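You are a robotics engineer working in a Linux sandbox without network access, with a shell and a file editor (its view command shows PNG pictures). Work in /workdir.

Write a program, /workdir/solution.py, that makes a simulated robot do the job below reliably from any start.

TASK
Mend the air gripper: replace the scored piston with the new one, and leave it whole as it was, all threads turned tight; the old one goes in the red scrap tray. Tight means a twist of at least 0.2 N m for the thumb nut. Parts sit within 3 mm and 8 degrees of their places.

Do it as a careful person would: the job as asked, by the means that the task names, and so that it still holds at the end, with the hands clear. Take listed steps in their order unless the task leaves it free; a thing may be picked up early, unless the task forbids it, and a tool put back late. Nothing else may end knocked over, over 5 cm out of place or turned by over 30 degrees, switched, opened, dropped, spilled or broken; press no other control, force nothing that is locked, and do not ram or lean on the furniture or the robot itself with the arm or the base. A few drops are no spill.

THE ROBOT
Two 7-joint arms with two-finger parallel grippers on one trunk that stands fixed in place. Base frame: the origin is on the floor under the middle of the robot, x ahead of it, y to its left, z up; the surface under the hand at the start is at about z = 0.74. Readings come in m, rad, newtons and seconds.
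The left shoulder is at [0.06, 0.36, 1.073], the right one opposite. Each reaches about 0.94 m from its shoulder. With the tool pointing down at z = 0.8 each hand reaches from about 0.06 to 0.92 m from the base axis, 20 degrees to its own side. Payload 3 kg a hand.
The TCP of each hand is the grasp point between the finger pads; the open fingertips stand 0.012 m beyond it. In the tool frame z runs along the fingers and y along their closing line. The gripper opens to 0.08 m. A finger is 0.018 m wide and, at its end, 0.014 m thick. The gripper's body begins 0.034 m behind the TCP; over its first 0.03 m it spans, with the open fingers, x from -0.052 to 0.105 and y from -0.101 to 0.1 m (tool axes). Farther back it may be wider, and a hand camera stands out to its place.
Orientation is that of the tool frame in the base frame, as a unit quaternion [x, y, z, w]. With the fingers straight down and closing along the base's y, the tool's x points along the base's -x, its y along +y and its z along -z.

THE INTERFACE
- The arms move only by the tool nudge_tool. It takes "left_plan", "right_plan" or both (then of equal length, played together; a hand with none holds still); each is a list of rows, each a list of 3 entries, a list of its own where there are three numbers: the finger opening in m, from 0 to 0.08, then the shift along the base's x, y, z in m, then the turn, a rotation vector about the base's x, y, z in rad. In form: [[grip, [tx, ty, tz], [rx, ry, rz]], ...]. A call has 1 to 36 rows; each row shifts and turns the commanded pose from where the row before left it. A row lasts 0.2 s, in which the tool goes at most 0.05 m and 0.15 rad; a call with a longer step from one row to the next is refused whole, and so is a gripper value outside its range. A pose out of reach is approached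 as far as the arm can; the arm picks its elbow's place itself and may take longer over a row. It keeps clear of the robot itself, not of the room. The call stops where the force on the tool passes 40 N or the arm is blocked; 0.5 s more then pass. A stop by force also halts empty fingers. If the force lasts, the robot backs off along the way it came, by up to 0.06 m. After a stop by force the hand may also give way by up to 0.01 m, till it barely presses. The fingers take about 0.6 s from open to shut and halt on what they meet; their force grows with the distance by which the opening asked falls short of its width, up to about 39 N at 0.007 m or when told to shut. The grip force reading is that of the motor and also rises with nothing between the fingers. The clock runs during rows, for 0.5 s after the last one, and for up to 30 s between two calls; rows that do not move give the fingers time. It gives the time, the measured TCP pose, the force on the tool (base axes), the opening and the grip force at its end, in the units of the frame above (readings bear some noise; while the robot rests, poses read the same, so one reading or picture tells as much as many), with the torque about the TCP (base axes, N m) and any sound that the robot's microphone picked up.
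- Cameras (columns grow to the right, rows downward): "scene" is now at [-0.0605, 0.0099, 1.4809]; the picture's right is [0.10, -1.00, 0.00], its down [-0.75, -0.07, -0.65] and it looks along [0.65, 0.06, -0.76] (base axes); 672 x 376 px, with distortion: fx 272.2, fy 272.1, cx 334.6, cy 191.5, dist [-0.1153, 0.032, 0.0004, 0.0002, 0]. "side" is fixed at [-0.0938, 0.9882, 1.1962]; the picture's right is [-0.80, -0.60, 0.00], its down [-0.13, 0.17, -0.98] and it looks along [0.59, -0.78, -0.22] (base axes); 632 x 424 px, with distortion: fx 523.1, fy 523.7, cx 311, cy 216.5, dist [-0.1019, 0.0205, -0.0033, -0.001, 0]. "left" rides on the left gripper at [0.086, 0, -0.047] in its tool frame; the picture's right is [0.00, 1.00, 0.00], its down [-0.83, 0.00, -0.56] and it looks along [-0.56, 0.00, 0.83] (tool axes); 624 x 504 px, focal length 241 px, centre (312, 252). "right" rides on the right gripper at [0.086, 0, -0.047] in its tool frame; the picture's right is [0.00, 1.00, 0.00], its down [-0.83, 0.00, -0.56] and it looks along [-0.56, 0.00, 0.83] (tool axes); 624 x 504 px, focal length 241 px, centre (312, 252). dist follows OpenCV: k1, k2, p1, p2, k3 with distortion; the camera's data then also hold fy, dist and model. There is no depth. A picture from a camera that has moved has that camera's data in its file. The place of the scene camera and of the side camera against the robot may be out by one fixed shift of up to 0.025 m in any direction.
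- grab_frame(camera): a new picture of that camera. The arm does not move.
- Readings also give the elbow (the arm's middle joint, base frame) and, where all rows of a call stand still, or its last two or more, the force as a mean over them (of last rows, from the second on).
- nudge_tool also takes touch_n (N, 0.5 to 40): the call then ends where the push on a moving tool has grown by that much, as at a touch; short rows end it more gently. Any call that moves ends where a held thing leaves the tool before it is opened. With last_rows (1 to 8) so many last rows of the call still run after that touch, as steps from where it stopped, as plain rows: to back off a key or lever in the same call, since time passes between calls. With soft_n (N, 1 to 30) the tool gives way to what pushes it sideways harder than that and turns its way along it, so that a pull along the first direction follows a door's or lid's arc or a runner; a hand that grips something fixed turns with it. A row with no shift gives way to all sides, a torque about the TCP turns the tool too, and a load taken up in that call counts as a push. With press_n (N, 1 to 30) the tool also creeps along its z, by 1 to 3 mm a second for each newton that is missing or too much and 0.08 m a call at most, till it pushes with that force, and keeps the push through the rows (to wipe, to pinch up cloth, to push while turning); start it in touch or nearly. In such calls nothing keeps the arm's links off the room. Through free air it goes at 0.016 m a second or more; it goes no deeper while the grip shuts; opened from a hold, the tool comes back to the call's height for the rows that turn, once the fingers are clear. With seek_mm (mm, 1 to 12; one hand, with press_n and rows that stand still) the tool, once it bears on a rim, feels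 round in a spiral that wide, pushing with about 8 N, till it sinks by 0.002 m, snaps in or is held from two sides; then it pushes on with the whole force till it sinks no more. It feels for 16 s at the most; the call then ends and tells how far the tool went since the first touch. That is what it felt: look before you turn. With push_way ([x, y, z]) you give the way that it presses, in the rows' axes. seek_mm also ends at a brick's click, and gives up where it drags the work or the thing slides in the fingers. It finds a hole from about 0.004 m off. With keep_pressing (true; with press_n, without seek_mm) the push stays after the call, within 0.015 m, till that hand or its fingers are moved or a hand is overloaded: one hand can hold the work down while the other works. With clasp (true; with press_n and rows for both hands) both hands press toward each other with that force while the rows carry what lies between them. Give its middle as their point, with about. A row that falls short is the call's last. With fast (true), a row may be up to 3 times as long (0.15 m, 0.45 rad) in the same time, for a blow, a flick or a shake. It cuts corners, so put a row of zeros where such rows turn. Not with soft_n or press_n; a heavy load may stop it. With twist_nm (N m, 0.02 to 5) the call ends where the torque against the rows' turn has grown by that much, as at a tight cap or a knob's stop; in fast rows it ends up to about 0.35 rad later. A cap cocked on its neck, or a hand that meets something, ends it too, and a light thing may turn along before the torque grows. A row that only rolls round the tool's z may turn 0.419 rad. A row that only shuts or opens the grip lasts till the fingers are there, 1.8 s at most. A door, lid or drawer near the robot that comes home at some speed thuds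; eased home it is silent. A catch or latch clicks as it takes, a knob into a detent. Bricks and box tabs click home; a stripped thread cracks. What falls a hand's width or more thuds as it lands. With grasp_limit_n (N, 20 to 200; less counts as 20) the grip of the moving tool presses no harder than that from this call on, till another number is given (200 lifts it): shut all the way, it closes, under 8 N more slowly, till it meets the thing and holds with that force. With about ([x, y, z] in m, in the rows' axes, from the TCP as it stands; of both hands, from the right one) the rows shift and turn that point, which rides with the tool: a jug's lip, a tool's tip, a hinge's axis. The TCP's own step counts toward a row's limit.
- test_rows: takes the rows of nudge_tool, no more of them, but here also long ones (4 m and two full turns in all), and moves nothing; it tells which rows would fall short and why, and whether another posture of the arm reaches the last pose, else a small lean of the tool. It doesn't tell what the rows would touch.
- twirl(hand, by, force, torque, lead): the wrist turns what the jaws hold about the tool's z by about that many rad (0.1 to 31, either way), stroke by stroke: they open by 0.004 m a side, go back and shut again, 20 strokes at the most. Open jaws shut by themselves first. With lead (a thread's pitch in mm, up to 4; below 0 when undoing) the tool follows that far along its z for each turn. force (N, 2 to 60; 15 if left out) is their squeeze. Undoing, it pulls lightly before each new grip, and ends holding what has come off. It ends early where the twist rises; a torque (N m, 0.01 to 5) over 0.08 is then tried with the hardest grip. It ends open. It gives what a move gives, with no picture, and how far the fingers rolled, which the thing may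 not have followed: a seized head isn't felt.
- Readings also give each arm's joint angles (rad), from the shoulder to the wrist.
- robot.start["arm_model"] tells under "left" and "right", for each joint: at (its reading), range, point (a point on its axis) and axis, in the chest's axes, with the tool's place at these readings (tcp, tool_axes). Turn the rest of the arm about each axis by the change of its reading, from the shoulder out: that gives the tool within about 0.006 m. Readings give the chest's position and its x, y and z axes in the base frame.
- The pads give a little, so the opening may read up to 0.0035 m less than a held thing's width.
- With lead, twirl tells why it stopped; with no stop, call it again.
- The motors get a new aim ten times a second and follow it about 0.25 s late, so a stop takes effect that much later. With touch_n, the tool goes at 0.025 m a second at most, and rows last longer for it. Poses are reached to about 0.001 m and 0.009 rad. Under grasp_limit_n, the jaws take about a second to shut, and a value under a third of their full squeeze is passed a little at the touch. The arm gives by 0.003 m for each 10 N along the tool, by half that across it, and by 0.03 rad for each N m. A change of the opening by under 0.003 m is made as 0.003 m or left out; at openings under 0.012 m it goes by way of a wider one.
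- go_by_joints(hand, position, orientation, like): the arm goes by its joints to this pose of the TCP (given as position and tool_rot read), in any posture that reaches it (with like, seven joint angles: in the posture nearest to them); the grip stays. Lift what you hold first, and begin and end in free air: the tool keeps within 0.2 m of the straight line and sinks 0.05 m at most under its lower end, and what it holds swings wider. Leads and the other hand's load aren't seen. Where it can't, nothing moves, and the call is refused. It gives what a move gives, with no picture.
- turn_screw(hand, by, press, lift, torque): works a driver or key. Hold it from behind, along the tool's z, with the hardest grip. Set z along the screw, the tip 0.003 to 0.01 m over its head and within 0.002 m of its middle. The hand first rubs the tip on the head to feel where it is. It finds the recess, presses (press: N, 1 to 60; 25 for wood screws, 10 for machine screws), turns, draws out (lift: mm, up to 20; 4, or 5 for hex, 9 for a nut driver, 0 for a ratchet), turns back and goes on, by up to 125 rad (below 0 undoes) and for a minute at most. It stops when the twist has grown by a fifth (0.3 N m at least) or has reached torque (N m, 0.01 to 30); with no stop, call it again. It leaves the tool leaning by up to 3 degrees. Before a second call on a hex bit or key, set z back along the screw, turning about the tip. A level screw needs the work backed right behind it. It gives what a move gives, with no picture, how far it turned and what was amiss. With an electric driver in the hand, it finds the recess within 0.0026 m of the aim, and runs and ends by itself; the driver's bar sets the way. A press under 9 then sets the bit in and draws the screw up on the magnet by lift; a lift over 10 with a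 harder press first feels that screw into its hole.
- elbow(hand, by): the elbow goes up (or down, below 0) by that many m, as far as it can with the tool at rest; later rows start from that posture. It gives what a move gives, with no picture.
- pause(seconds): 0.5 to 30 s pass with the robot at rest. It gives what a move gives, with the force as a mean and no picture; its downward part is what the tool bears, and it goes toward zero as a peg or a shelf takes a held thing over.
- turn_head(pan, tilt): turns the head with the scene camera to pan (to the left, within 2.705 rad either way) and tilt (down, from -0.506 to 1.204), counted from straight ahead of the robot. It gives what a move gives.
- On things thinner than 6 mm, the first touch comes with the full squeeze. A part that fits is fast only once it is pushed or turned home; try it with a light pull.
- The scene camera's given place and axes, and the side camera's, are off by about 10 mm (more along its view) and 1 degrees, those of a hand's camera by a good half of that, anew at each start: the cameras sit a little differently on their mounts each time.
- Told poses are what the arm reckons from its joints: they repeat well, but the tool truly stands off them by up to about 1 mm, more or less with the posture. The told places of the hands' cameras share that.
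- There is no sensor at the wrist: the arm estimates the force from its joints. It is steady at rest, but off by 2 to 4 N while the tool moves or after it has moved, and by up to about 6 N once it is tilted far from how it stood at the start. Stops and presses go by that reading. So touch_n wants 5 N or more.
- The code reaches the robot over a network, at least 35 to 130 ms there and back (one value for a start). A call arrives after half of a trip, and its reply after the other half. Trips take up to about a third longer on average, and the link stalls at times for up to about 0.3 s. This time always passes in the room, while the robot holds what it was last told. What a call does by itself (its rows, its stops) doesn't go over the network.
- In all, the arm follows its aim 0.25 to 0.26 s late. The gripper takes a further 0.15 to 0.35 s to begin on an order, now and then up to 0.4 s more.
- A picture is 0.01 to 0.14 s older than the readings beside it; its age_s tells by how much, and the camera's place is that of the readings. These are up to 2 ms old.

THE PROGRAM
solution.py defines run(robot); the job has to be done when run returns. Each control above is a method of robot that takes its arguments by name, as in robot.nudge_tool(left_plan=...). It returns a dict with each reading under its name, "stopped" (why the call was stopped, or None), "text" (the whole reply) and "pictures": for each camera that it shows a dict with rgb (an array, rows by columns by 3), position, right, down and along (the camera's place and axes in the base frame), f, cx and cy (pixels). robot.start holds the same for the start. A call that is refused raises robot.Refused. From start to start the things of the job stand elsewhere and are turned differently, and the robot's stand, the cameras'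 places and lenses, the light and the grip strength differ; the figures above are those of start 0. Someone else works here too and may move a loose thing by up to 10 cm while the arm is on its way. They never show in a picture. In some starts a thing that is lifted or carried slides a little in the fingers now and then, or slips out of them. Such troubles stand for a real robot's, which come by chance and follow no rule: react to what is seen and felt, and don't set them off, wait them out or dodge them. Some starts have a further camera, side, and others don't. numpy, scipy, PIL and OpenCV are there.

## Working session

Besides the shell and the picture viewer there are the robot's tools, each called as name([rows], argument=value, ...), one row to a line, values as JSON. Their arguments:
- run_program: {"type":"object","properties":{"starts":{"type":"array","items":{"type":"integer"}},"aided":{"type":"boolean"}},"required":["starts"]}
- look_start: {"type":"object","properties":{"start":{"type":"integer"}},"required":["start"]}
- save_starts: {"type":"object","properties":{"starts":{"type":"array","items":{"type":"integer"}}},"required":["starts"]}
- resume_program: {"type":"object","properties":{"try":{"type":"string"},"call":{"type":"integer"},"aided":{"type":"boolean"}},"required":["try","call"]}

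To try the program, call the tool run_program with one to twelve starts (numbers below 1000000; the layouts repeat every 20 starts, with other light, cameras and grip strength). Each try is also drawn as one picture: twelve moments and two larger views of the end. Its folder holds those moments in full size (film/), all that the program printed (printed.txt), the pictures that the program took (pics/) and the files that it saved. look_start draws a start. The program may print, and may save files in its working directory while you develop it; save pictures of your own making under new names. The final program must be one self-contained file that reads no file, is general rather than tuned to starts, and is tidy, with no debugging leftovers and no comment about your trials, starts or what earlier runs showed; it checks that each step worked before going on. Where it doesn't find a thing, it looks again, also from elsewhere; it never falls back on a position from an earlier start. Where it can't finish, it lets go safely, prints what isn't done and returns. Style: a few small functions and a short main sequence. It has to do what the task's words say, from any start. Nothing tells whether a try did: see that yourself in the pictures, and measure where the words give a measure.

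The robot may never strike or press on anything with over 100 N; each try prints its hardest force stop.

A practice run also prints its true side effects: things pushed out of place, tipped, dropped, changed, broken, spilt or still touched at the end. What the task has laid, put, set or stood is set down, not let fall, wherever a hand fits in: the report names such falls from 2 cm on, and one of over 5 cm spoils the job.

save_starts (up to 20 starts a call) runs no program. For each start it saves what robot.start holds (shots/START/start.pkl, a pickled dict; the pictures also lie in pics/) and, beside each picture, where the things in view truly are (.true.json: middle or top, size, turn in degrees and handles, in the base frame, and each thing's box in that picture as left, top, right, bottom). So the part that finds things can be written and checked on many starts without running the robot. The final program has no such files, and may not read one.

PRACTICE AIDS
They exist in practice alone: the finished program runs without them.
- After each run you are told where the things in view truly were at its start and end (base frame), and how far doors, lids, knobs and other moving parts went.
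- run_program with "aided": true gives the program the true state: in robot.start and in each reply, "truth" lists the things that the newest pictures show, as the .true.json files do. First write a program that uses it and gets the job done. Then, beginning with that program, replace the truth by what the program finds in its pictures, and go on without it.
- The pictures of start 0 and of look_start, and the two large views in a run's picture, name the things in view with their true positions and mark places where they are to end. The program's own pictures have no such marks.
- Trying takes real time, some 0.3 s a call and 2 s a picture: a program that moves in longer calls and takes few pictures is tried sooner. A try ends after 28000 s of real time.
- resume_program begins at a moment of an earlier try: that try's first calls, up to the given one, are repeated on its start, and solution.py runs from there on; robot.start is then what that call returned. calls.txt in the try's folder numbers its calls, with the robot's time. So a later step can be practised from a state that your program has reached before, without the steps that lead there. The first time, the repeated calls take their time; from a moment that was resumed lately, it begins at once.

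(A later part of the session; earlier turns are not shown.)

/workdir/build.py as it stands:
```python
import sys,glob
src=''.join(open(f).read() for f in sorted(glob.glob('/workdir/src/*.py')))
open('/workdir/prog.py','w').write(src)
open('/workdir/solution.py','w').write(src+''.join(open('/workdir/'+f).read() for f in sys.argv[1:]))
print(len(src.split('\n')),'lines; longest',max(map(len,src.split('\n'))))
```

run_program(starts=[140,141,142,143,144,145,146,147,154,155,157,159], aided=true)

```text
start 140: the program ran to its end; ended at 1307 s after 839 calls; force stops 0; side effects: none; picture: runs/031_start140/film.png
truly, at the start (base frame, m): new piston middle [0.652, 0.164, 0.77], turned 118.0 degrees; guide plate middle [0.57, 0.15, 0.813], turned -90.0 degrees; brass wedge middle [0.57, 0.15, 0.82], turned -90.0 degrees; gripper jaw middle [0.57, 0.119, 0.847], turned -90.0 degrees; gripper jaw middle [0.57, 0.18, 0.847], turned 90.0 degrees; cover plate middle [0.57, 0.15, 0.834], turned -90.0 degrees; thumb nut middle [0.57, 0.22, 0.848], turned -90.0 degrees; thumb nut middle [0.57, 0.08, 0.848], turned -90.0 degrees; scrap top [0.56, -0.19, 0.744], turned -90.0 degrees; red scrap tray middle [0.56, -0.19, 0.757], turned -90.0 degrees
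truly, at the end (base frame, m): new piston middle [0.57, 0.15, 0.794], turned 124.0 degrees; guide plate middle [0.57, 0.149, 0.813], turned -90.0 degrees; brass wedge middle [0.57, 0.15, 0.82], turned -90.0 degrees; gripper jaw middle [0.57, 0.12, 0.847], turned -91.0 degrees; gripper jaw middle [0.57, 0.18, 0.847], turned 90.0 degrees; cover plate middle [0.57, 0.15, 0.834], turned -90.0 degrees; thumb nut middle [0.51, 0.409, 0.75], turned -91.0 degrees; thumb nut middle [0.369, 0.083, 0.75], turned -133.0 degrees; scored piston middle [0.56, -0.189, 0.774], turned -90.0 degrees; scrap top [0.56, -0.19, 0.744], turned -90.0 degrees
Trying again: the left hand was stopped on its way, or has lost its load.
Trying again: the left hand was stopped on its way, or has lost its load.
Trying again: the left hand was stopped on its way, or has lost its load.
Trying again: the left hand was stopped on its way, or has lost its load.
Trying again: the left hand was stopped on its way, or has lost its load.
Trying again: the left hand was stopped on its way, or has lost its load.
Trying again: the left hand was stopped on its way, or has lost its load.
Trying again: the left hand was stopped on its way, or has lost its load.
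Trying again: the left hand was stopped on its way, or has lost its load.
Trying again: the left hand was stopped on its way, or has lost its load.
Trying again: the left hand was stopped on its way, or has lost its load.
Trying again: the left hand was stopped on its way, or has lost its load.
Trying again: the left hand was stopped on its way, or has lost its load.
Trying again: the left hand was stopped on its way, or has lost its load.
Trying again: the left hand was stopped on its way, or has lost its load.
Trying again: the left hand was stopped on its way, or has lost its load.
The air gripper is not mended: the thumb nut is not in its place.

start 141: the program ran to its end; ended at 1685 s after 938 calls; force stops 0; side effects: none; picture: runs/031_start141/film.png
truly, at the start (base frame, m): new piston middle [0.608, 0.26, 0.77], turned -168.0 degrees; guide plate middle [0.62, 0.1, 0.813], turned -90.0 degrees; brass wedge middle [0.62, 0.1, 0.82], turned -90.0 degrees; gripper jaw middle [0.62, 0.069, 0.847], turned -90.0 degrees; gripper jaw middle [0.62, 0.13, 0.847], turned 90.0 degrees; cover plate middle [0.62, 0.1, 0.834], turned -90.0 degrees; thumb nut middle [0.62, 0.17, 0.848], turned -90.0 degrees; thumb nut middle [0.62, 0.03, 0.848], turned -90.0 degrees; scrap top [0.61, -0.24, 0.744], turned -90.0 degrees; red scrap tray middle [0.61, -0.24, 0.757], turned -90.0 degrees; leaflet middle [0.836, 0.089, 0.873], turned -80.0 degrees
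truly, at the end (base frame, m): new piston middle [0.62, 0.1, 0.794], turned -169.0 degrees; guide plate middle [0.62, 0.1, 0.813], turned -90.0 degrees; brass wedge middle [0.62, 0.1, 0.82], turned -90.0 degrees; gripper jaw middle [0.62, 0.069, 0.847], turned -90.0 degrees; gripper jaw middle [0.62, 0.13, 0.847], turned 90.0 degrees; cover plate middle [0.62, 0.101, 0.834], turned -90.0 degrees; thumb nut middle [0.62, 0.17, 0.848], turned -114.0 degrees; thumb nut middle [0.62, 0.03, 0.848], turned -102.0 degrees; scored piston middle [0.611, -0.221, 0.774], turned -90.0 degrees; scrap top [0.61, -0.24, 0.744], turned -90.0 degrees
Trying again: the left hand was stopped on its way, or has lost its load.
Trying again: the right hand was stopped on its way, or has lost its load.
Trying again: the left hand was stopped on its way, or has lost its load.
Trying again: the left hand was stopped on its way, or has lost its load.
Trying again: the left hand was stopped on its way, or has lost its load.

start 142: the program ran to its end; ended at 1612 s after 858 calls; force stops 0; side effects: none; picture: runs/031_start142/film.png
truly, at the start (base frame, m): new piston middle [0.527, 0.127, 0.77], turned -173.0 degrees; guide plate middle [0.67, 0.15, 0.813], turned -90.0 degrees; brass wedge middle [0.67, 0.15, 0.82], turned -90.0 degrees; gripper jaw middle [0.67, 0.119, 0.847], turned -90.0 degrees; gripper jaw middle [0.67, 0.181, 0.847], turned 90.0 degrees; cover plate middle [0.67, 0.15, 0.834], turned -90.0 degrees; thumb nut middle [0.67, 0.22, 0.848], turned -90.0 degrees; thumb nut middle [0.67, 0.08, 0.848], turned -90.0 degrees; scrap top [0.66, -0.19, 0.744], turned -90.0 degrees; red scrap tray middle [0.66, -0.19, 0.757], turned -90.0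 degrees
truly, at the end (base frame, m): new piston middle [0.67, 0.15, 0.794], turned -170.0 degrees; guide plate middle [0.67, 0.151, 0.813], turned -90.0 degrees; brass wedge middle [0.67, 0.15, 0.82], turned 89.0 degrees; gripper jaw middle [0.67, 0.119, 0.847], turned -91.0 degrees; gripper jaw middle [0.671, 0.18, 0.847], turned 90.0 degrees; cover plate middle [0.669, 0.15, 0.834], turned -90.0 degrees; thumb nut middle [0.67, 0.22, 0.848], turned -115.0 degrees; thumb nut middle [0.67, 0.08, 0.848], turned -115.0 degrees; scored piston middle [0.66, -0.191, 0.774], turned -90.0 degrees; scrap top [0.66, -0.19, 0.744], turned -90.0 degrees
Trying again: the fingers have not closed on the wedge.
Trying again: the left hand was stopped on its way, or has lost its load.

start 143: the program ran to its end; ended at 1646 s after 910 calls; force stops 0; side effects: none; picture: runs/031_start143/film.png
truly, at the start (base frame, m): new piston middle [0.436, 0.134, 0.77], turned 161.0 degrees; guide plate middle [0.57, 0.15, 0.813], turned -90.0 degrees; brass wedge middle [0.57, 0.15, 0.82], turned -90.0 degrees; gripper jaw middle [0.57, 0.119, 0.847], turned -90.0 degrees; gripper jaw middle [0.57, 0.181, 0.847], turned 90.0 degrees; cover plate middle [0.57, 0.15, 0.834], turned -90.0 degrees; thumb nut middle [0.57, 0.22, 0.848], turned -90.0 degrees; thumb nut middle [0.57, 0.08, 0.848], turned -90.0 degrees; scrap top [0.56, -0.19, 0.744], turned -90.0 degrees; red scrap tray middle [0.56, -0.19, 0.757], turned -90.0 degrees; leaflet middle [0.805, 0.254, 0.873], turned -108.0 degrees
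truly, at the end (base frame, m): new piston middle [0.57, 0.151, 0.794], turned 159.0 degrees; guide plate middle [0.57, 0.151, 0.813], turned -90.0 degrees; brass wedge middle [0.57, 0.151, 0.82], turned -90.0 degrees; gripper jaw middle [0.571, 0.119, 0.847], turned -90.0 degrees; gripper jaw middle [0.571, 0.18, 0.847], turned 90.0 degrees; cover plate middle [0.57, 0.15, 0.834], turned -90.0 degrees; thumb nut middle [0.57, 0.22, 0.848], turned -115.0 degrees; thumb nut middle [0.57, 0.08, 0.848], turned -125.0 degrees; scored piston middle [0.56, -0.191, 0.774], turned -91.0 degrees; scrap top [0.56, -0.19, 0.744], turned -90.0 degrees
Trying again: the left hand was stopped on its way, or has lost its load.
Trying again: the left hand was stopped on its way, or has lost its load.
Trying again: the left hand has met something on its way down.
Trying again: the left hand was stopped on its way, or has lost its load.

start 144: the program ran to its end; ended at 2240 s after 1195 calls; force stops 0; side effects: none; picture: runs/031_start144/film.png
truly, at the start (base frame, m): new piston middle [0.571, 0.425, 0.77], turned 139.0 degrees; guide plate middle [0.67, 0.15, 0.813], turned -90.0 degrees; brass wedge middle [0.67, 0.15, 0.82], turned -90.0 degrees; gripper jaw middle [0.67, 0.119, 0.847], turned -90.0 degrees; gripper jaw middle [0.67, 0.18, 0.847], turned 90.0 degrees; cover plate middle [0.67, 0.15, 0.834], turned -90.0 degrees; thumb nut middle [0.67, 0.22, 0.848], turned -90.0 degrees; thumb nut middle [0.67, 0.08, 0.848], turned -90.0 degrees; scrap top [0.66, -0.19, 0.744], turned -90.0 degrees; red scrap tray middle [0.66, -0.19, 0.757], turned -90.0 degrees
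truly, at the end (base frame, m): new piston middle [0.67, 0.15, 0.794], turned 144.0 degrees; guide plate middle [0.67, 0.15, 0.813], turned -90.0 degrees; brass wedge middle [0.67, 0.15, 0.82], turned -90.0 degrees; gripper jaw middle [0.67, 0.118, 0.847], turned -90.0 degrees; gripper jaw middle [0.67, 0.18, 0.847], turned 90.0 degrees; cover plate middle [0.67, 0.149, 0.834], turned -90.0 degrees; thumb nut middle [0.67, 0.22, 0.848], turned -115.0 degrees; thumb nut middle [0.67, 0.08, 0.848], turned -143.0 degrees; scored piston middle [0.66, -0.189, 0.774], turned -92.0 degrees; scrap top [0.66, -0.19, 0.744], turned -90.0 degrees
Trying again: the left hand was stopped on its way, or has lost its load.
Trying again: the left hand was stopped on its way, or has lost its load.
Trying again: the left hand was stopped on its way, or has lost its load.
Trying again: the left hand was stopped on its way, or has lost its load.
Trying again: the left hand was stopped on its way, or has lost its load.
Trying again: the left hand was stopped on its way, or has lost its load.
Trying again: the left hand was stopped on its way, or has lost its load.
Trying again: the left hand was stopped on its way, or has lost its load.
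Trying again: the left hand was stopped on its way, or has lost its load.
Trying again: the left hand was stopped on its way, or has lost its load.

start 145: the program ran to its end; ended at 1893 s after 991 calls; force stops 0; side effects: none; picture: runs/031_start145/film.png
truly, at the start (base frame, m): new piston middle [0.617, 0.152, 0.77], turned -157.0 degrees; guide plate middle [0.62, 0.0, 0.813], turned -90.0 degrees; brass wedge middle [0.62, 0.0, 0.82], turned -90.0 degrees; gripper jaw middle [0.62, -0.031, 0.847], turned -90.0 degrees; gripper jaw middle [0.62, 0.03, 0.847], turned 90.0 degrees; cover plate middle [0.62, 0.0, 0.834], turned -90.0 degrees; thumb nut middle [0.62, 0.07, 0.848], turned -90.0 degrees; thumb nut middle [0.62, -0.07, 0.848], turned -90.0 degrees; scrap top [0.61, -0.34, 0.744], turned -90.0 degrees; red scrap tray middle [0.61, -0.34, 0.757], turned -90.0 degrees; leaflet middle [0.888, 0.06, 0.873], turned -89.0 degrees
truly, at the end (base frame, m): new piston middle [0.62, 0.0, 0.794], turned -121.0 degrees; guide plate middle [0.62, 0.0, 0.813], turned -90.0 degrees; brass wedge middle [0.62, 0.0, 0.82], turned -90.0 degrees; gripper jaw middle [0.62, -0.03, 0.847], turned -90.0 degrees; gripper jaw middle [0.62, 0.031, 0.847], turned 90.0 degrees; cover plate middle [0.621, 0.0, 0.834], turned -90.0 degrees; thumb nut middle [0.62, 0.07, 0.848], turned -120.0 degrees; thumb nut middle [0.62, -0.07, 0.848], turned -130.0 degrees; scored piston middle [0.61, -0.34, 0.774], turned -92.0 degrees; scrap top [0.61, -0.34, 0.744], turned -90.0 degrees
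Trying again: the left hand was stopped on its way, or has lost its load.
Trying again: the left hand was stopped on its way, or has lost its load.
Trying again: the left hand was stopped on its way, or has lost its load.

start 146: the program ran to its end; ended at 737 s after 437 calls; force stops 0; side effects: none; picture: runs/031_start146/film.png
truly, at the start (base frame, m): new piston middle [0.439, 0.031, 0.77], turned -68.0 degrees; guide plate middle [0.62, -0.05, 0.813], turned -90.0 degrees; brass wedge middle [0.62, -0.05, 0.82], turned -90.0 degrees; gripper jaw middle [0.62, -0.081, 0.847], turned -90.0 degrees; gripper jaw middle [0.62, -0.02, 0.847], turned 90.0 degrees; cover plate middle [0.62, -0.05, 0.834], turned -90.0 degrees; thumb nut middle [0.62, 0.02, 0.848], turned -90.0 degrees; thumb nut middle [0.62, -0.12, 0.848], turned -90.0 degrees; scrap top [0.61, -0.39, 0.744], turned -90.0 degrees; leaflet middle [0.787, -0.041, 0.873], turned -87.0 degrees; red scrap tray middle [0.61, -0.39, 0.757], turned -90.0 degrees
truly, at the end (base frame, m): new piston middle [0.439, 0.031, 0.77], turned -68.0 degrees; guide plate middle [0.62, -0.05, 0.813], turned -90.0 degrees; brass wedge middle [0.62, -0.05, 0.82], turned -90.0 degrees; gripper jaw middle [0.62, -0.081, 0.847], turned -90.0 degrees; gripper jaw middle [0.361, 0.093, 0.779], turned 91.0 degrees; cover plate middle [0.451, 0.194, 0.744], turned -90.0 degrees; thumb nut middle [0.56, 0.21, 0.75], turned -92.0 degrees; thumb nut middle [0.441, -0.21, 0.75], turned -92.0 degrees; scrap top [0.61, -0.39, 0.744], turned -90.0 degrees
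Trying again: the left hand was stopped on its way, or has lost its load.
Trying again: the left hand was stopped on its way, or has lost its load.
Trying again: the left hand was stopped on its way, or has lost its load.
Trying again: the left hand was stopped on its way, or has lost its load.
Trying again: the left hand was stopped on its way, or has lost its load.
Trying again: the left hand was stopped on its way, or has lost its load.
Trying again: the left hand was stopped on its way, or has lost its load.
Trying again: the left hand was stopped on its way, or has lost its load.
Trying again: the left hand was stopped on its way, or has lost its load.
Trying again: the left hand was stopped on its way, or has lost its load.
Trying again: the left hand was stopped on its way, or has lost its load.
Trying again: the left hand was stopped on its way, or has lost its load.
Trying again: the left hand was stopped on its way, or has lost its load.
The air gripper is not mended: the jaw is not in its place.

start 147: the program ran to its end; ended at 2280 s after 1293 calls; force stops 1, the hardest at 40 N; side effects: none; picture: runs/031_start147/film.png
truly, at the start (base frame, m): new piston middle [0.475, 0.202, 0.77], turned -138.0 degrees; guide plate middle [0.62, 0.05, 0.813], turned -90.0 degrees; brass wedge middle [0.62, 0.05, 0.82], turned -90.0 degrees; gripper jaw middle [0.62, 0.019, 0.847], turned -90.0 degrees; gripper jaw middle [0.62, 0.08, 0.847], turned 90.0 degrees; cover plate middle [0.62, 0.05, 0.834], turned -90.0 degrees; thumb nut middle [0.62, 0.12, 0.848], turned -90.0 degrees; thumb nut middle [0.62, -0.02, 0.848], turned -90.0 degrees; scrap top [0.61, -0.29, 0.744], turned -90.0 degrees; red scrap tray middle [0.61,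 -0.29, 0.757], turned -90.0 degrees
truly, at the end (base frame, m): new piston middle [0.62, 0.05, 0.794], turned -138.0 degrees; guide plate middle [0.62, 0.05, 0.813], turned 90.0 degrees; brass wedge middle [0.62, 0.05, 0.82], turned -90.0 degrees; gripper jaw middle [0.62, 0.019, 0.847], turned -89.0 degrees; gripper jaw middle [0.62, 0.08, 0.847], turned 90.0 degrees; cover plate middle [0.62, 0.051, 0.834], turned -90.0 degrees; thumb nut middle [0.62, 0.12, 0.848], turned -5.0 degrees; thumb nut middle [0.62, -0.02, 0.848], turned 139.0 degrees; scored piston middle [0.61, -0.291, 0.774], turned -89.0 degrees; scrap top [0.61, -0.29, 0.744], turned -90.0 degrees
Trying again: the left hand was stopped on its way, or has lost its load.
Trying again: the left hand was stopped on its way, or has lost its load.
Trying again: the left hand has met something on its way down.
Trying again: the left hand was stopped on its way, or has lost its load.
Trying again: the left hand was stopped on its way, or has lost its load.
Trying again: the left hand was stopped on its way, or has lost its load.
Trying again: the left hand was stopped on its way, or has lost its load.
Trying again: the left hand was stopped on its way, or has lost its load.
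Trying again: the left hand was stopped on its way, or has lost its load.
Trying again: the left hand was stopped on its way, or has lost its load.

start 154: the program ran to its end; ended at 2232 s after 1246 calls; force stops 0; side effects: none; picture: runs/031_start154/film.png
truly, at the start (base frame, m): new piston middle [0.667, 0.109, 0.77], turned -148.0 degrees; guide plate middle [0.57, 0.15, 0.813], turned -90.0 degrees; brass wedge middle [0.57, 0.15, 0.82], turned -90.0 degrees; gripper jaw middle [0.57, 0.119, 0.847], turned -90.0 degrees; gripper jaw middle [0.57, 0.18, 0.847], turned 90.0 degrees; cover plate middle [0.57, 0.15, 0.834], turned -90.0 degrees; thumb nut middle [0.57, 0.22, 0.848], turned -90.0 degrees; thumb nut middle [0.57, 0.08, 0.848], turned -90.0 degrees; scrap top [0.56, -0.19, 0.744], turned -90.0 degrees; red scrap tray middle [0.56, -0.19, 0.757], turned -90.0 degrees; leaflet middle [0.889, 0.08, 0.873], turned -83.0 degrees
truly, at the end (base frame, m): new piston middle [0.57, 0.15, 0.794], turned -130.0 degrees; guide plate middle [0.57, 0.15, 0.813], turned -90.0 degrees; brass wedge middle [0.57, 0.15, 0.82], turned -90.0 degrees; gripper jaw middle [0.57, 0.12, 0.847], turned -89.0 degrees; gripper jaw middle [0.57, 0.18, 0.847], turned 90.0 degrees; cover plate middle [0.57, 0.15, 0.834], turned -89.0 degrees; thumb nut middle [0.57, 0.22, 0.848], turned -119.0 degrees; thumb nut middle [0.57, 0.08, 0.848], turned -114.0 degrees; scored piston middle [0.559, -0.189, 0.774], turned -90.0 degrees; scrap top [0.56, -0.19, 0.744], turned -90.0 degrees
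Trying again: the left hand was stopped on its way, or has lost its load.
Trying again: the left hand was stopped on its way, or has lost its load.
Trying again: the left hand was stopped on its way, or has lost its load.
Trying again: the left hand was stopped on its way, or has lost its load.
Trying again: the left hand was stopped on its way, or has lost its load.
Trying again: the left hand was stopped on its way, or has lost its load.
Trying again: the left hand was stopped on its way, or has lost its load.
Trying again: the left hand was stopped on its way, or has lost its load.
Trying again: the left hand was stopped on its way, or has lost its load.
Trying again: the left hand was stopped on its way, or has lost its load.

start 155: the program ran to its end; ended at 3103 s after 1482 calls; force stops 0; side effects: none; picture: runs/031_start155/film.png
truly, at the start (base frame, m): new piston middle [0.422, 0.058, 0.77], turned 113.0 degrees; guide plate middle [0.57, 0.05, 0.813], turned -90.0 degrees; brass wedge middle [0.57, 0.05, 0.82], turned -90.0 degrees; gripper jaw middle [0.57, 0.019, 0.847], turned -90.0 degrees; gripper jaw middle [0.57, 0.08, 0.847], turned 90.0 degrees; cover plate middle [0.57, 0.05, 0.834], turned -90.0 degrees; thumb nut middle [0.57, 0.12, 0.848], turned -90.0 degrees; thumb nut middle [0.57, -0.02, 0.848], turned -90.0 degrees; scrap top [0.56, -0.29, 0.744], turned -90.0 degrees; leaflet middle [0.781, 0.136, 0.873], turned -106.0 degrees; red scrap tray middle [0.56, -0.29, 0.757], turned -90.0 degrees
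truly, at the end (base frame, m): new piston middle [0.57, 0.05, 0.794], turned 114.0 degrees; guide plate middle [0.57, 0.05, 0.813], turned -90.0 degrees; brass wedge middle [0.57, 0.051, 0.82], turned -90.0 degrees; gripper jaw middle [0.57, 0.017, 0.847], turned -90.0 degrees; gripper jaw middle [0.57, 0.081, 0.847], turned 90.0 degrees; cover plate middle [0.57, 0.05, 0.834], turned 90.0 degrees; thumb nut middle [0.57, 0.148, 0.763], turned 90.0 degrees; thumb nut middle [0.57, -0.02, 0.848], turned 178.0 degrees; scored piston middle [0.558, -0.277, 0.758], turned 80.0 degrees; scrap top [0.56, -0.291, 0.744], turned -90.0 degrees
Trying again: the left hand was stopped on its way, or has lost its load.
Trying again: the left hand was stopped on its way, or has lost its load.
Trying again: the right hand was stopped on its way, or has lost its load.
Trying again: the left hand was stopped on its way, or has lost its load.
Trying again: the left hand was stopped on its way, or has lost its load.
Trying again: the left hand was stopped on its way, or has lost its load.
Trying again: the left hand was stopped on its way, or has lost its load.
Trying again: the left hand was stopped on its way, or has lost its load.
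Trying again: the left hand was stopped on its way, or has lost its load.
Trying again: there is no room to grasp or push the thumb nut.
Trying again: there is no room to grasp or push the thumb nut.
Trying again: there is no room to grasp or push the thumb nut.
Trying again: there is no room to grasp or push the thumb nut.
Trying again: there is no room to grasp or push the thumb nut.
Trying again: there is no room to grasp or push the thumb nut.
Trying again: there is no room to grasp or push the thumb nut.
Trying again: there is no room to grasp or push the thumb nut.
Trying again: there is no room to grasp or push the thumb nut.
Trying again: there is no room to grasp or push the thumb nut.
Trying again: there is no room to grasp or push the thumb nut.
Trying again: there is no room to grasp or push the thumb nut.
Trying again: there is no room to grasp or push the thumb nut.
Trying again: there is no room to grasp or push the thumb nut.
The air gripper is not mended: the thumb nut is not in its place.

start 157: the program ran to its end; ended at 1920 s after 1082 calls; force stops 0; side effects: none; picture: runs/031_start157/film.png
truly, at the start (base frame, m): new piston middle [0.387, 0.052, 0.77], turned -118.0 degrees; guide plate middle [0.57, -0.05, 0.813], turned -90.0 degrees; brass wedge middle [0.57, -0.05, 0.82], turned -90.0 degrees; gripper jaw middle [0.57, -0.081, 0.847], turned -90.0 degrees; gripper jaw middle [0.57, -0.02, 0.847], turned 90.0 degrees; cover plate middle [0.57, -0.05, 0.834], turned -90.0 degrees; thumb nut middle [0.57, 0.02, 0.848], turned -90.0 degrees; thumb nut middle [0.57, -0.12, 0.848], turned -90.0 degrees; scrap top [0.56, -0.39, 0.744], turned -90.0 degrees; red scrap tray middle [0.56, -0.39, 0.757], turned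 -90.0 degrees; leaflet middle [0.748, -0.052, 0.873], turned -95.0 degrees
truly, at the end (base frame, m): new piston middle [0.57, -0.05, 0.794], turned -100.0 degrees; guide plate middle [0.57, -0.05, 0.813], turned -91.0 degrees; brass wedge middle [0.57, -0.05, 0.82], turned -90.0 degrees; gripper jaw middle [0.57, -0.08, 0.847], turned -90.0 degrees; gripper jaw middle [0.57, -0.019, 0.847], turned 90.0 degrees; cover plate middle [0.57, -0.05, 0.834], turned -90.0 degrees; thumb nut middle [0.57, 0.02, 0.848], turned -120.0 degrees; thumb nut middle [0.57, -0.12, 0.848], turned -113.0 degrees; scored piston middle [0.56, -0.39, 0.774], turned -90.0 degrees; scrap top [0.56, -0.39, 0.744], turned -90.0 degrees
Trying again: the right hand was stopped on its way, or has lost its load.
Trying again: the left hand was stopped on its way, or has lost its load.
Trying again: the left hand was stopped on its way, or has lost its load.
Trying again: the left hand was stopped on its way, or has lost its load.
Trying again: the right hand was stopped on its way, or has lost its load.
Trying again: the left hand was stopped on its way, or has lost its load.

start 159: the program ran to its end; ended at 1543 s after 860 calls; force stops 0; side effects: none; picture: runs/031_start159/film.png
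truly, at the start (base frame, m): new piston middle [0.633, 0.199, 0.77], turned 156.0 degrees; guide plate middle [0.57, 0.05, 0.813], turned -90.0 degrees; brass wedge middle [0.57, 0.05, 0.82], turned -90.0 degrees; gripper jaw middle [0.57, 0.019, 0.847], turned -90.0 degrees; gripper jaw middle [0.57, 0.081, 0.847], turned 90.0 degrees; cover plate middle [0.57, 0.05, 0.834], turned -90.0 degrees; thumb nut middle [0.57, 0.12, 0.848], turned -90.0 degrees; thumb nut middle [0.57, -0.02, 0.848], turned -90.0 degrees; scrap top [0.56, -0.29, 0.744], turned -90.0 degrees; red scrap tray middle [0.56, -0.29, 0.757], turned -90.0 degrees; leaflet middle [0.868, -0.028, 0.873], turned -89.0 degrees
truly, at the end (base frame, m): new piston middle [0.57, 0.05, 0.794], turned 156.0 degrees; guide plate middle [0.57, 0.05, 0.813], turned -90.0 degrees; brass wedge middle [0.57, 0.05, 0.82], turned -89.0 degrees; gripper jaw middle [0.57, 0.019, 0.847], turned -90.0 degrees; gripper jaw middle [0.571, 0.08, 0.847], turned 90.0 degrees; cover plate middle [0.571, 0.049, 0.834], turned -90.0 degrees; thumb nut middle [0.57, 0.12, 0.848], turned -115.0 degrees; thumb nut middle [0.57, -0.02, 0.848], turned -42.0 degrees; scored piston middle [0.561, -0.291, 0.774], turned -136.0 degrees; scrap top [0.56, -0.29, 0.744], turned -90.0 degrees
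Trying again: the right hand was stopped on its way, or has lost its load.
Trying again: the left hand was stopped on its way, or has lost its load.
Trying again: the left hand has met something on its way down.
```

```bash
cd /workdir; python3 build.py; for s in 140 146; do echo == $s; n=$(grep -n '^BRING' runs/031_start$s/log.txt | tail -1 | cut -d: -f1); tail -n +$n runs/031_start$s/log.txt | grep -v '^   pic\|^  fit' | cut -c1-220 | head -60; done
```

```text
1047 lines; longest 119
== 140
BRING thumb nut -> air gripper t=1097.5 c676 wall=1475
  examine thumb nut [390 -6 751]
    . c678 t=1101.8 l p=[390.4 -6.2 829.3] e=[0.2 -0.6 0.2] y0 l0 F=[1 -1 -0] gap=79.7 sq=0  
    . c682 t=1106.4 l p=[390.5 -5.8 829.0] e=[0.3 -0.2 -0.1] y-90 l0 F=[-0 -1 -0] gap=79.7 sq=0  
  examined -> 0.92 thumb nut at [390 -6 750] h-1 t0 ERR [0.5 -0.7 0.1] true y0.0 t0
 found thumb nut at [390 -6 750] h-0 t0 ERR [0.5 -0.7 0.5] true y0.0 t0
    . c686 t=1109.5 l p=[390.6 -6.3 794.6] e=[0.1 -0.6 0.8] y-90 l0 F=[-2 0 0] gap=44.7 sq=0  
    . c687 t=1111.7 l p=[390.2 -5.3 759.4] e=[-0.3 0.4 -0.1] y-90 l0 F=[-2 0 -0] gap=44.7 sq=0  
    . c688 t=1113.5 l p=[390.2 -5.2 759.4] e=[-0.3 0.5 -0.1] y-90 l0 F=[-1 0 -0] gap=25.0 sq=52  
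    . c690 t=1114.8 l p=[390.6 -6.0 769.5] e=[0.1 -0.3 0.1] y-90 l0 F=[-1 -1 -3] gap=25.0 sq=52  
INJECT at row 3 of 12 across
    . c693 t=1118.7 l p=[462.6 28.6 829.1] e=[-107.6 -51.5 -50.3] y-90 l-0 F=[-0 -1 -0] gap=0.0 sq=40  STOP injected
PRINT Trying again: the left hand was stopped on its way, or has lost its load.
    . c694 t=1120.0 l p=[462.6 28.6 829.1] e=[0.0 0.0 0.0] y-90 l0 F=[-0 -1 -0] gap=20.0 sq=0  
    . c695 t=1122.4 l p=[462.6 28.9 1099.8] e=[0.0 0.3 -0.2] y-90 l0 F=[-1 -2 -1] gap=20.0 sq=0  
    . c696 t=1127.1 l p=[351.1 599.3 1099.6] e=[1.1 -0.7 -0.4] y0 l0 F=[-0 -2 -0] gap=20.0 sq=0  
  unwind from [-0.14 -0.63 -0.48 2.53 -0.30 1.20 -0.43] t=1127.1
  UNWOUND left [350.1 599.5 1099.6] [-0.14 -0.63 -0.48 2.53 -0.30 1.20 -0.43] t=1128.7 None
    . c698 t=1129.8 r p=[349.4 -599.9 1099.8] e=[-0.6 0.1 -0.2] y0 l0 F=[2 1 -1] gap=80.0 sq=0  
    . c699 t=1131.0 r p=[349.4 -599.9 1099.8] e=[-0.6 0.1 -0.2] y0 l0 F=[2 1 -1] gap=80.0 sq=0  
  unwind from [-0.04 -0.67 -0.57 2.52 -0.36 1.23 -0.37] t=1131.0
  UNWOUND right [349.5 -599.9 1099.7] [-0.06 -0.66 -0.55 2.52 -0.35 1.22 -0.38] t=1131.8 None
  examine thumb nut [463 28 820]
    . c701 t=1132.9 r p=[350.7 -600.1 1099.8] e=[0.7 -0.1 -0.2] y0 l0 F=[1 1 -1] gap=80.0 sq=0  
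    . c703 t=1137.3 l p=[461.2 28.8 899.9] e=[-1.4 0.7 1.1] y0 l0 F=[-0 0 0] gap=79.6 sq=0  
    . c707 t=1142.0 l p=[462.3 28.2 900.1] e=[-0.3 0.1 1.3] y-90 l0 F=[-0 0 0] gap=79.6 sq=0  
  anyhow 0.84 thumb nut at [454 -28 752] h107 t177 ERR [0.2 -0.5 0.5] true y45.0 t180
  examined -> 0.84 thumb nut at [454 -28 752] h107 t177 ERR [0.2 -0.5 0.5] true y45.0 t180
 found thumb nut at [454 -28 752] h104 t177 ERR [0.2 -0.5 0.5] true y45.0 t180
  examine thumb nut [454 -28 751]
    . c711 t=1148.9 l p=[454.7 -26.3 830.5] e=[0.5 1.2 0.7] y0 l0 F=[-1 -1 -1] gap=79.6 sq=0  
    . c715 t=1153.6 l p=[453.6 -27.0 830.4] e=[-0.6 0.5 0.6] y-90 l0 F=[0 -3 -1] gap=79.6 sq=0  
  examined -> 0.82 thumb nut at [454 -28 751] h103 t177 ERR [0.5 -0.5 -0.2] true y45.0 t180
 found thumb nut at [454 -28 751] h103 t177 ERR [0.5 -0.5 -0.2] true y45.0 t180
  STOCK thumb nut: []
    . c719 t=1158.1 l p=[455.4 -27.0 788.2] e=[0.6 0.8 0.1] y-61 l50 F=[-1 0 -2] gap=44.5 sq=0  
    . c720 t=1160.2 l p=[454.7 -27.2 755.3] e=[-0.1 0.6 0.4] y-61 l50 F=[-1 -1 0] gap=44.5 sq=0  
    . c721 t=1162.2 l p=[455.0 -27.6 755.3] e=[0.2 0.2 0.4] y-61 l50 F=[-2 -1 -1] gap=24.2 sq=52  
    . c723 t=1163.8 l p=[454.9 -27.2 771.5] e=[0.1 0.6 -0.1] y-61 l50 F=[-2 0 -2] gap=24.2 sq=53  
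    . c724 t=1166.7 l p=[369.5 70.1 766.8] e=[-0.5 0.1 0.3] y-88 l-23 F=[-0 0 -1] gap=24.2 sq=52  
  hold ok 1.17 vs 1.20 by 0.0 thumb nut at [370 66 765] h45 t104 ERR [0.7 -0.3 0.0] true y6.0 t107
    . c727 t=1171.0 l p=[369.6 70.0 756.7] e=[-0.4 0.0 10.2] y-88 l-23 F=[0 -2 1] gap=24.2 sq=52  STOP stopped in row 10 (left hand): the force on the tool changed by as muc
  lowered ok short 0.2
    . c728 t=1172.3 l p=[369.7 70.0 756.7] e=[0.1 0.0 0.0] y-88 l-23 F=[0 -2 1] gap=44.2 sq=0  
  examine thumb nut [370 66 755]
    . c730 t=1176.1 l p=[370.0 64.8 833.6] e=[0.4 -0.8 0.1] y0 l-0 F=[-1 -1 1] gap=80.0 sq=0  
    . c734 t=1180.8 l p=[369.7 65.4 833.0] e=[0.1 -0.2 -0.5] y-90 l0 F=[-0 -1 1] gap=80.0 sq=0  
  anyhow 0.64 thumb nut at [373 75 753] h-131 t98 ERR [3.3 -0.8 0.5] true y-5.0 t60
  examined -> 0.64 thumb nut at [373 75 753] h-131 t98 ERR [3.3 -0.8 0.5] true y-5.0 t60
 found thumb nut at [373 75 753] h-150 t98 ERR [3.3 -0.8 0.5] true y-5.0 t60
  STOCK thumb nut: []
    . c738 t=1187.9 l p=[363.7 74.7 800.5] e=[-0.8 0.1 0.4] y-176 l50 F=[-2 -1 3] gap=43.9 sq=0  
    . c739 t=1190.5 l p=[364.6 74.4 755.0] e=[0.1 -0.2 0.1] y-176 l50 F=[-2 -1 5] gap=43.9 sq=0  
    . c740 t=1191.9 l p=[364.6 74.5 754.9] e=[0.1 -0.1 0.0] y-176 l50 F=[-1 -1 3] gap=20.8 sq=52  
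    . c742 t=1193.2 l p=[364.8 74.6 766.8] e=[0.3 0.0 0.4] y-176 l50 F=[-1 -1 0] gap=20.8 sq=52  
    . c743 t=1197.0 l p=[370.5 79.2 772.6] e=[0.5 -0.8 0.8] y-90 l-27 F=[0 -2 -2] gap=20.8 sq=52  
  hold ok 0.88 vs 1.10 by 0.0 thumb nut at [371 80 763] h86 t21 ERR [0.0 -1.7 -1.7] true y-89.0 t89
    . c746 t=1201.5 l p=[370.6 80.6 760.0] e=[0.6 0.6 8.2] y-90 l-27 F=[-0 -2 -0] gap=20.8 sq=52  STOP stopped in row 12 (left hand): the force on the tool changed by as muc
  lowered ok short -1.8
    . c747 t=1202.8 l p=[370.6 80.6 760.0] e=[0.0 0.0 0.0] y-90 l-27 F=[-1 -2 -1] gap=40.8 sq=0  
== 146
BRING jaw -> None t=478.1 c258 wall=707
  examine jaw [620 -20 847]
    . c260 t=482.3 l p=[619.3 -20.6 943.0] e=[-0.2 -0.4 -0.0] y0 l0 F=[0 1 -2] gap=79.8 sq=0  
    . c264 t=487.1 l p=[619.8 -20.2 942.9] e=[0.3 -0.0 -0.1] y-90 l0 F=[-0 -0 -1] gap=79.8 sq=0  
  examined -> 0.67 jaw at [619 -21 847] h-0 t0 ERR [-1.1 -0.7 0.2] true y90.0 t0
 found jaw at [619 -21 847] h-0 t0 ERR [-1.1 -0.7 0.2] true y90.0 t0
    . c268 t=490.6 l p=[618.9 -27.1 919.1] e=[0.0 -0.4 0.2] y-90 l0 F=[-0 -0 -0] gap=43.7 sq=0  
    . c269 t=493.8 l p=[618.4 -26.3 859.5] e=[-0.5 0.4 -0.7] y-90 l0 F=[-0 -0 0] gap=43.7 sq=0  
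    . c270 t=495.9 l p=[618.8 -26.4 859.9] e=[-0.1 0.3 -0.3] y-90 l0 F=[-0 -1 -0] gap=23.8 sq=39  
    . c272 t=499.0 l p=[619.5 -26.7 891.6] e=[0.6 0.0 -0.1] y-90 l0 F=[-1 -2 -4] gap=23.8 sq=38  
INJECT at row 3 of 11 across
    . c275 t=503.0 l p=[513.7 -61.8 865.1] e=[83.7 28.2 63.4] y-90 l-0 F=[1 -1 -1] gap=0.0 sq=29  STOP injected
PRINT Trying again: the left hand was stopped on its way, or has lost its load.
    . c276 t=504.5 l p=[513.7 -61.8 865.1] e=[0.0 0.0 0.0] y-90 l0 F=[1 -1 -0] gap=19.9 sq=0  
    . c277 t=506.9 l p=[514.1 -61.5 1100.3] e=[0.4 0.3 0.3] y-90 l0 F=[0 0 -1] gap=19.9 sq=0  
    . c278 t=512.3 l p=[350.5 599.4 1101.4] e=[0.5 -0.6 1.4] y0 l0 F=[0 -0 -1] gap=19.9 sq=0  
  unwind from [-1.06 -0.59 0.32 2.53 0.20 1.18 -0.86] t=512.3
  UNWOUND left [349.7 599.6 1100.2] [-0.39 -0.58 -0.27 2.54 -0.16 1.17 -0.55] t=515.0 None
    . c280 t=516.9 r p=[350.0 -599.4 1099.2] e=[0.0 0.6 -0.8] y0 l0 F=[-0 1 -0] gap=80.1 sq=0  
    . c281 t=518.2 r p=[350.0 -599.4 1099.2] e=[0.0 0.6 -0.8] y0 l0 F=[-0 1 -0] gap=80.1 sq=0  
  unwind from [0.09 -0.72 -0.67 2.52 -0.44 1.26 -0.30] t=518.2
  UNWOUND right [350.1 -599.9 1100.0] [-0.23 -0.61 -0.40 2.53 -0.25 1.19 -0.47] t=519.5 None
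  examine jaw [514 -56 852]
    . c283 t=520.7 r p=[350.0 -600.0 1100.1] e=[0.0 0.0 0.1] y0 l0 F=[0 2 -0] gap=80.1 sq=0  
    . c285 t=525.5 l p=[513.7 -55.7 949.7] e=[-0.2 0.5 1.3] y0 l0 F=[-0 -0 0] gap=80.1 sq=0  
    . c289 t=530.3 l p=[513.9 -55.2 948.1] e=[0.0 1.0 -0.3] y-90 l0 F=[0 -1 -1] gap=80.1 sq=0  
  anyhow 0.63 jaw at [420 -35 759] h-112 t91 ERR [-1.0 -1.0 -0.4] true y157.0 t91
  examined -> 0.63 jaw at [420 -35 759] h-112 t91 ERR [-1.0 -1.0 -0.4] true y157.0 t91
 found jaw at [420 -35 759] h-112 t91 ERR [-1.0 -1.0 -0.4] true y157.0 t91
  examine jaw [420 -35 758]
    . c293 t=542.8 l p=[420.7 -34.2 855.1] e=[0.7 0.8 0.6] y0 l0 F=[2 -1 -1] gap=80.1 sq=0  
    . c297 t=547.7 l p=[419.8 -34.8 855.1] e=[-0.2 0.2 0.6] y-90 l0 F=[0 -1 -1] gap=80.1 sq=0  
  examined -> 0.67 jaw at [421 -35 759] h-112 t91 ERR [-0.1 -0.7 -0.2] true y157.0 t91
 found jaw at [421 -35 759] h-112 t91 ERR [-0.1 -0.7 -0.2] true y157.0 t91
  STOCK jaw: ['new piston']
  examine new piston [438 31 770]
    . c301 t=552.9 l p=[438.4 31.6 860.7] e=[-0.0 1.0 0.5] y0 l0 F=[-1 -2 -1] gap=80.1 sq=0  
    . c305 t=557.7 l p=[438.1 31.2 860.4] e=[-0.3 0.6 0.2] y-90 l0 F=[-1 -1 -1] gap=80.1 sq=0  
  examined -> 0.73 new piston at [438 31 770] h0 t0 ERR [-0.8 -0.3 0.0] true y-68.0 t0
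 found new piston at [438 31 770] h0 t0 ERR [-0.8 -0.3 0.0] true y-68.0 t0
    . c309 t=562.6 l p=[409.7 -29.1 835.6] e=[0.8 0.7 0.1] y-22 l-25 F=[2 -2 0] gap=44.1 sq=0  
    . c310 t=566.4 l p=[408.7 -29.1 760.1] e=[-0.2 0.7 0.1] y-22 l-25 F=[0 -2 2] gap=44.1 sq=0  
    . c311 t=568.6 l p=[409.2 -29.2 759.7] e=[0.3 0.6 -0.3] y-22 l-25 F=[-0 -1 1] gap=23.8 sq=38  
    . c313 t=570.3 l p=[409.4 -29.8 774.9] e=[0.5 -0.0 -0.1] y-22 l-25 F=[1 -1 -5] gap=23.8 sq=38  
    . c314 t=572.9 l p=[401.3 -113.3 802.3] e=[1.3 16.7 -0.5] y0 l50 F=[-0 1 -0] gap=0.0 sq=28  STOP stopped in row 10 (left hand): the held thing left the tool; the comma
PRINT Trying again: the left hand was stopped on its way, or has lost its load.
    . c315 t=574.3 l p=[401.2 -113.2 802.3] e=[-0.1 0.1 0.0] y-4 l37 F=[-0 1 -0] gap=19.9 sq=0  
    . c316 t=577.3 l p=[401.1 -113.2 1100.3] e=[-0.2 0.1 0.3] y-4 l37 F=[-1 -1 -1] gap=19.9 sq=0  
    . c317 t=582.7 l p=[350.0 599.4 1099.6] e=[0.0 -0.6 -0.4] y0 l0 F=[-1 -0 -1] gap=19.9 sq=0  
  unwind from [-0.83 -0.56 0.12 2.54 0.07 1.16 -0.76] t=582.7
  UNWOUND left [350.2 599.7 1100.6] [-0.38 -0.58 -0.27 2.53 -0.16 1.17 -0.55] t=585.0 None
    . c319 t=586.2 r p=[349.9 -600.2 1100.0] e=[-0.1 -0.2 0.0] y0 l0 F=[-1 0 -0] gap=80.1 sq=0  
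    . c320 t=587.4 r p=[349.9 -600.2 1100.0] e=[-0.1 -0.2 0.0] y0 l0 F=[-1 0 -0] gap=80.1 sq=0  
  unwind from [-0.23 -0.61 -0.41 2.53 -0.24 1.19 -0.48] t=587.4
  UNWOUND right [349.9 -600.1 1100.0] [-0.23 -0.61 -0.41 2.53 -0.24 1.19 -0.48] t=588.2 None
  examine jaw [406 -114 790]
    . c322 t=589.5 r p=[349.9 -600.1 1100.0] e=[-0.1 -0.1 0.0] y0 l0 F=[0 1 -0] gap=80.1 sq=0  
    . c324 t=594.4 l p=[406.0 -112.4 885.6] e=[-0.4 1.1 -0.8] y0 l0 F=[1 2 1] gap=80.1 sq=0  
    . c328 t=599.4 l p=[407.2 -112.4 885.2] e=[0.8 1.1 -1.2] y-90 l0 F=[1 -1 -1] gap=80.1 sq=0  
  anyhow 0.74 jaw at [381 -92 758] h-86 t91 ERR [-1.0 -0.5 -0.7] true y-177.0 t91
```

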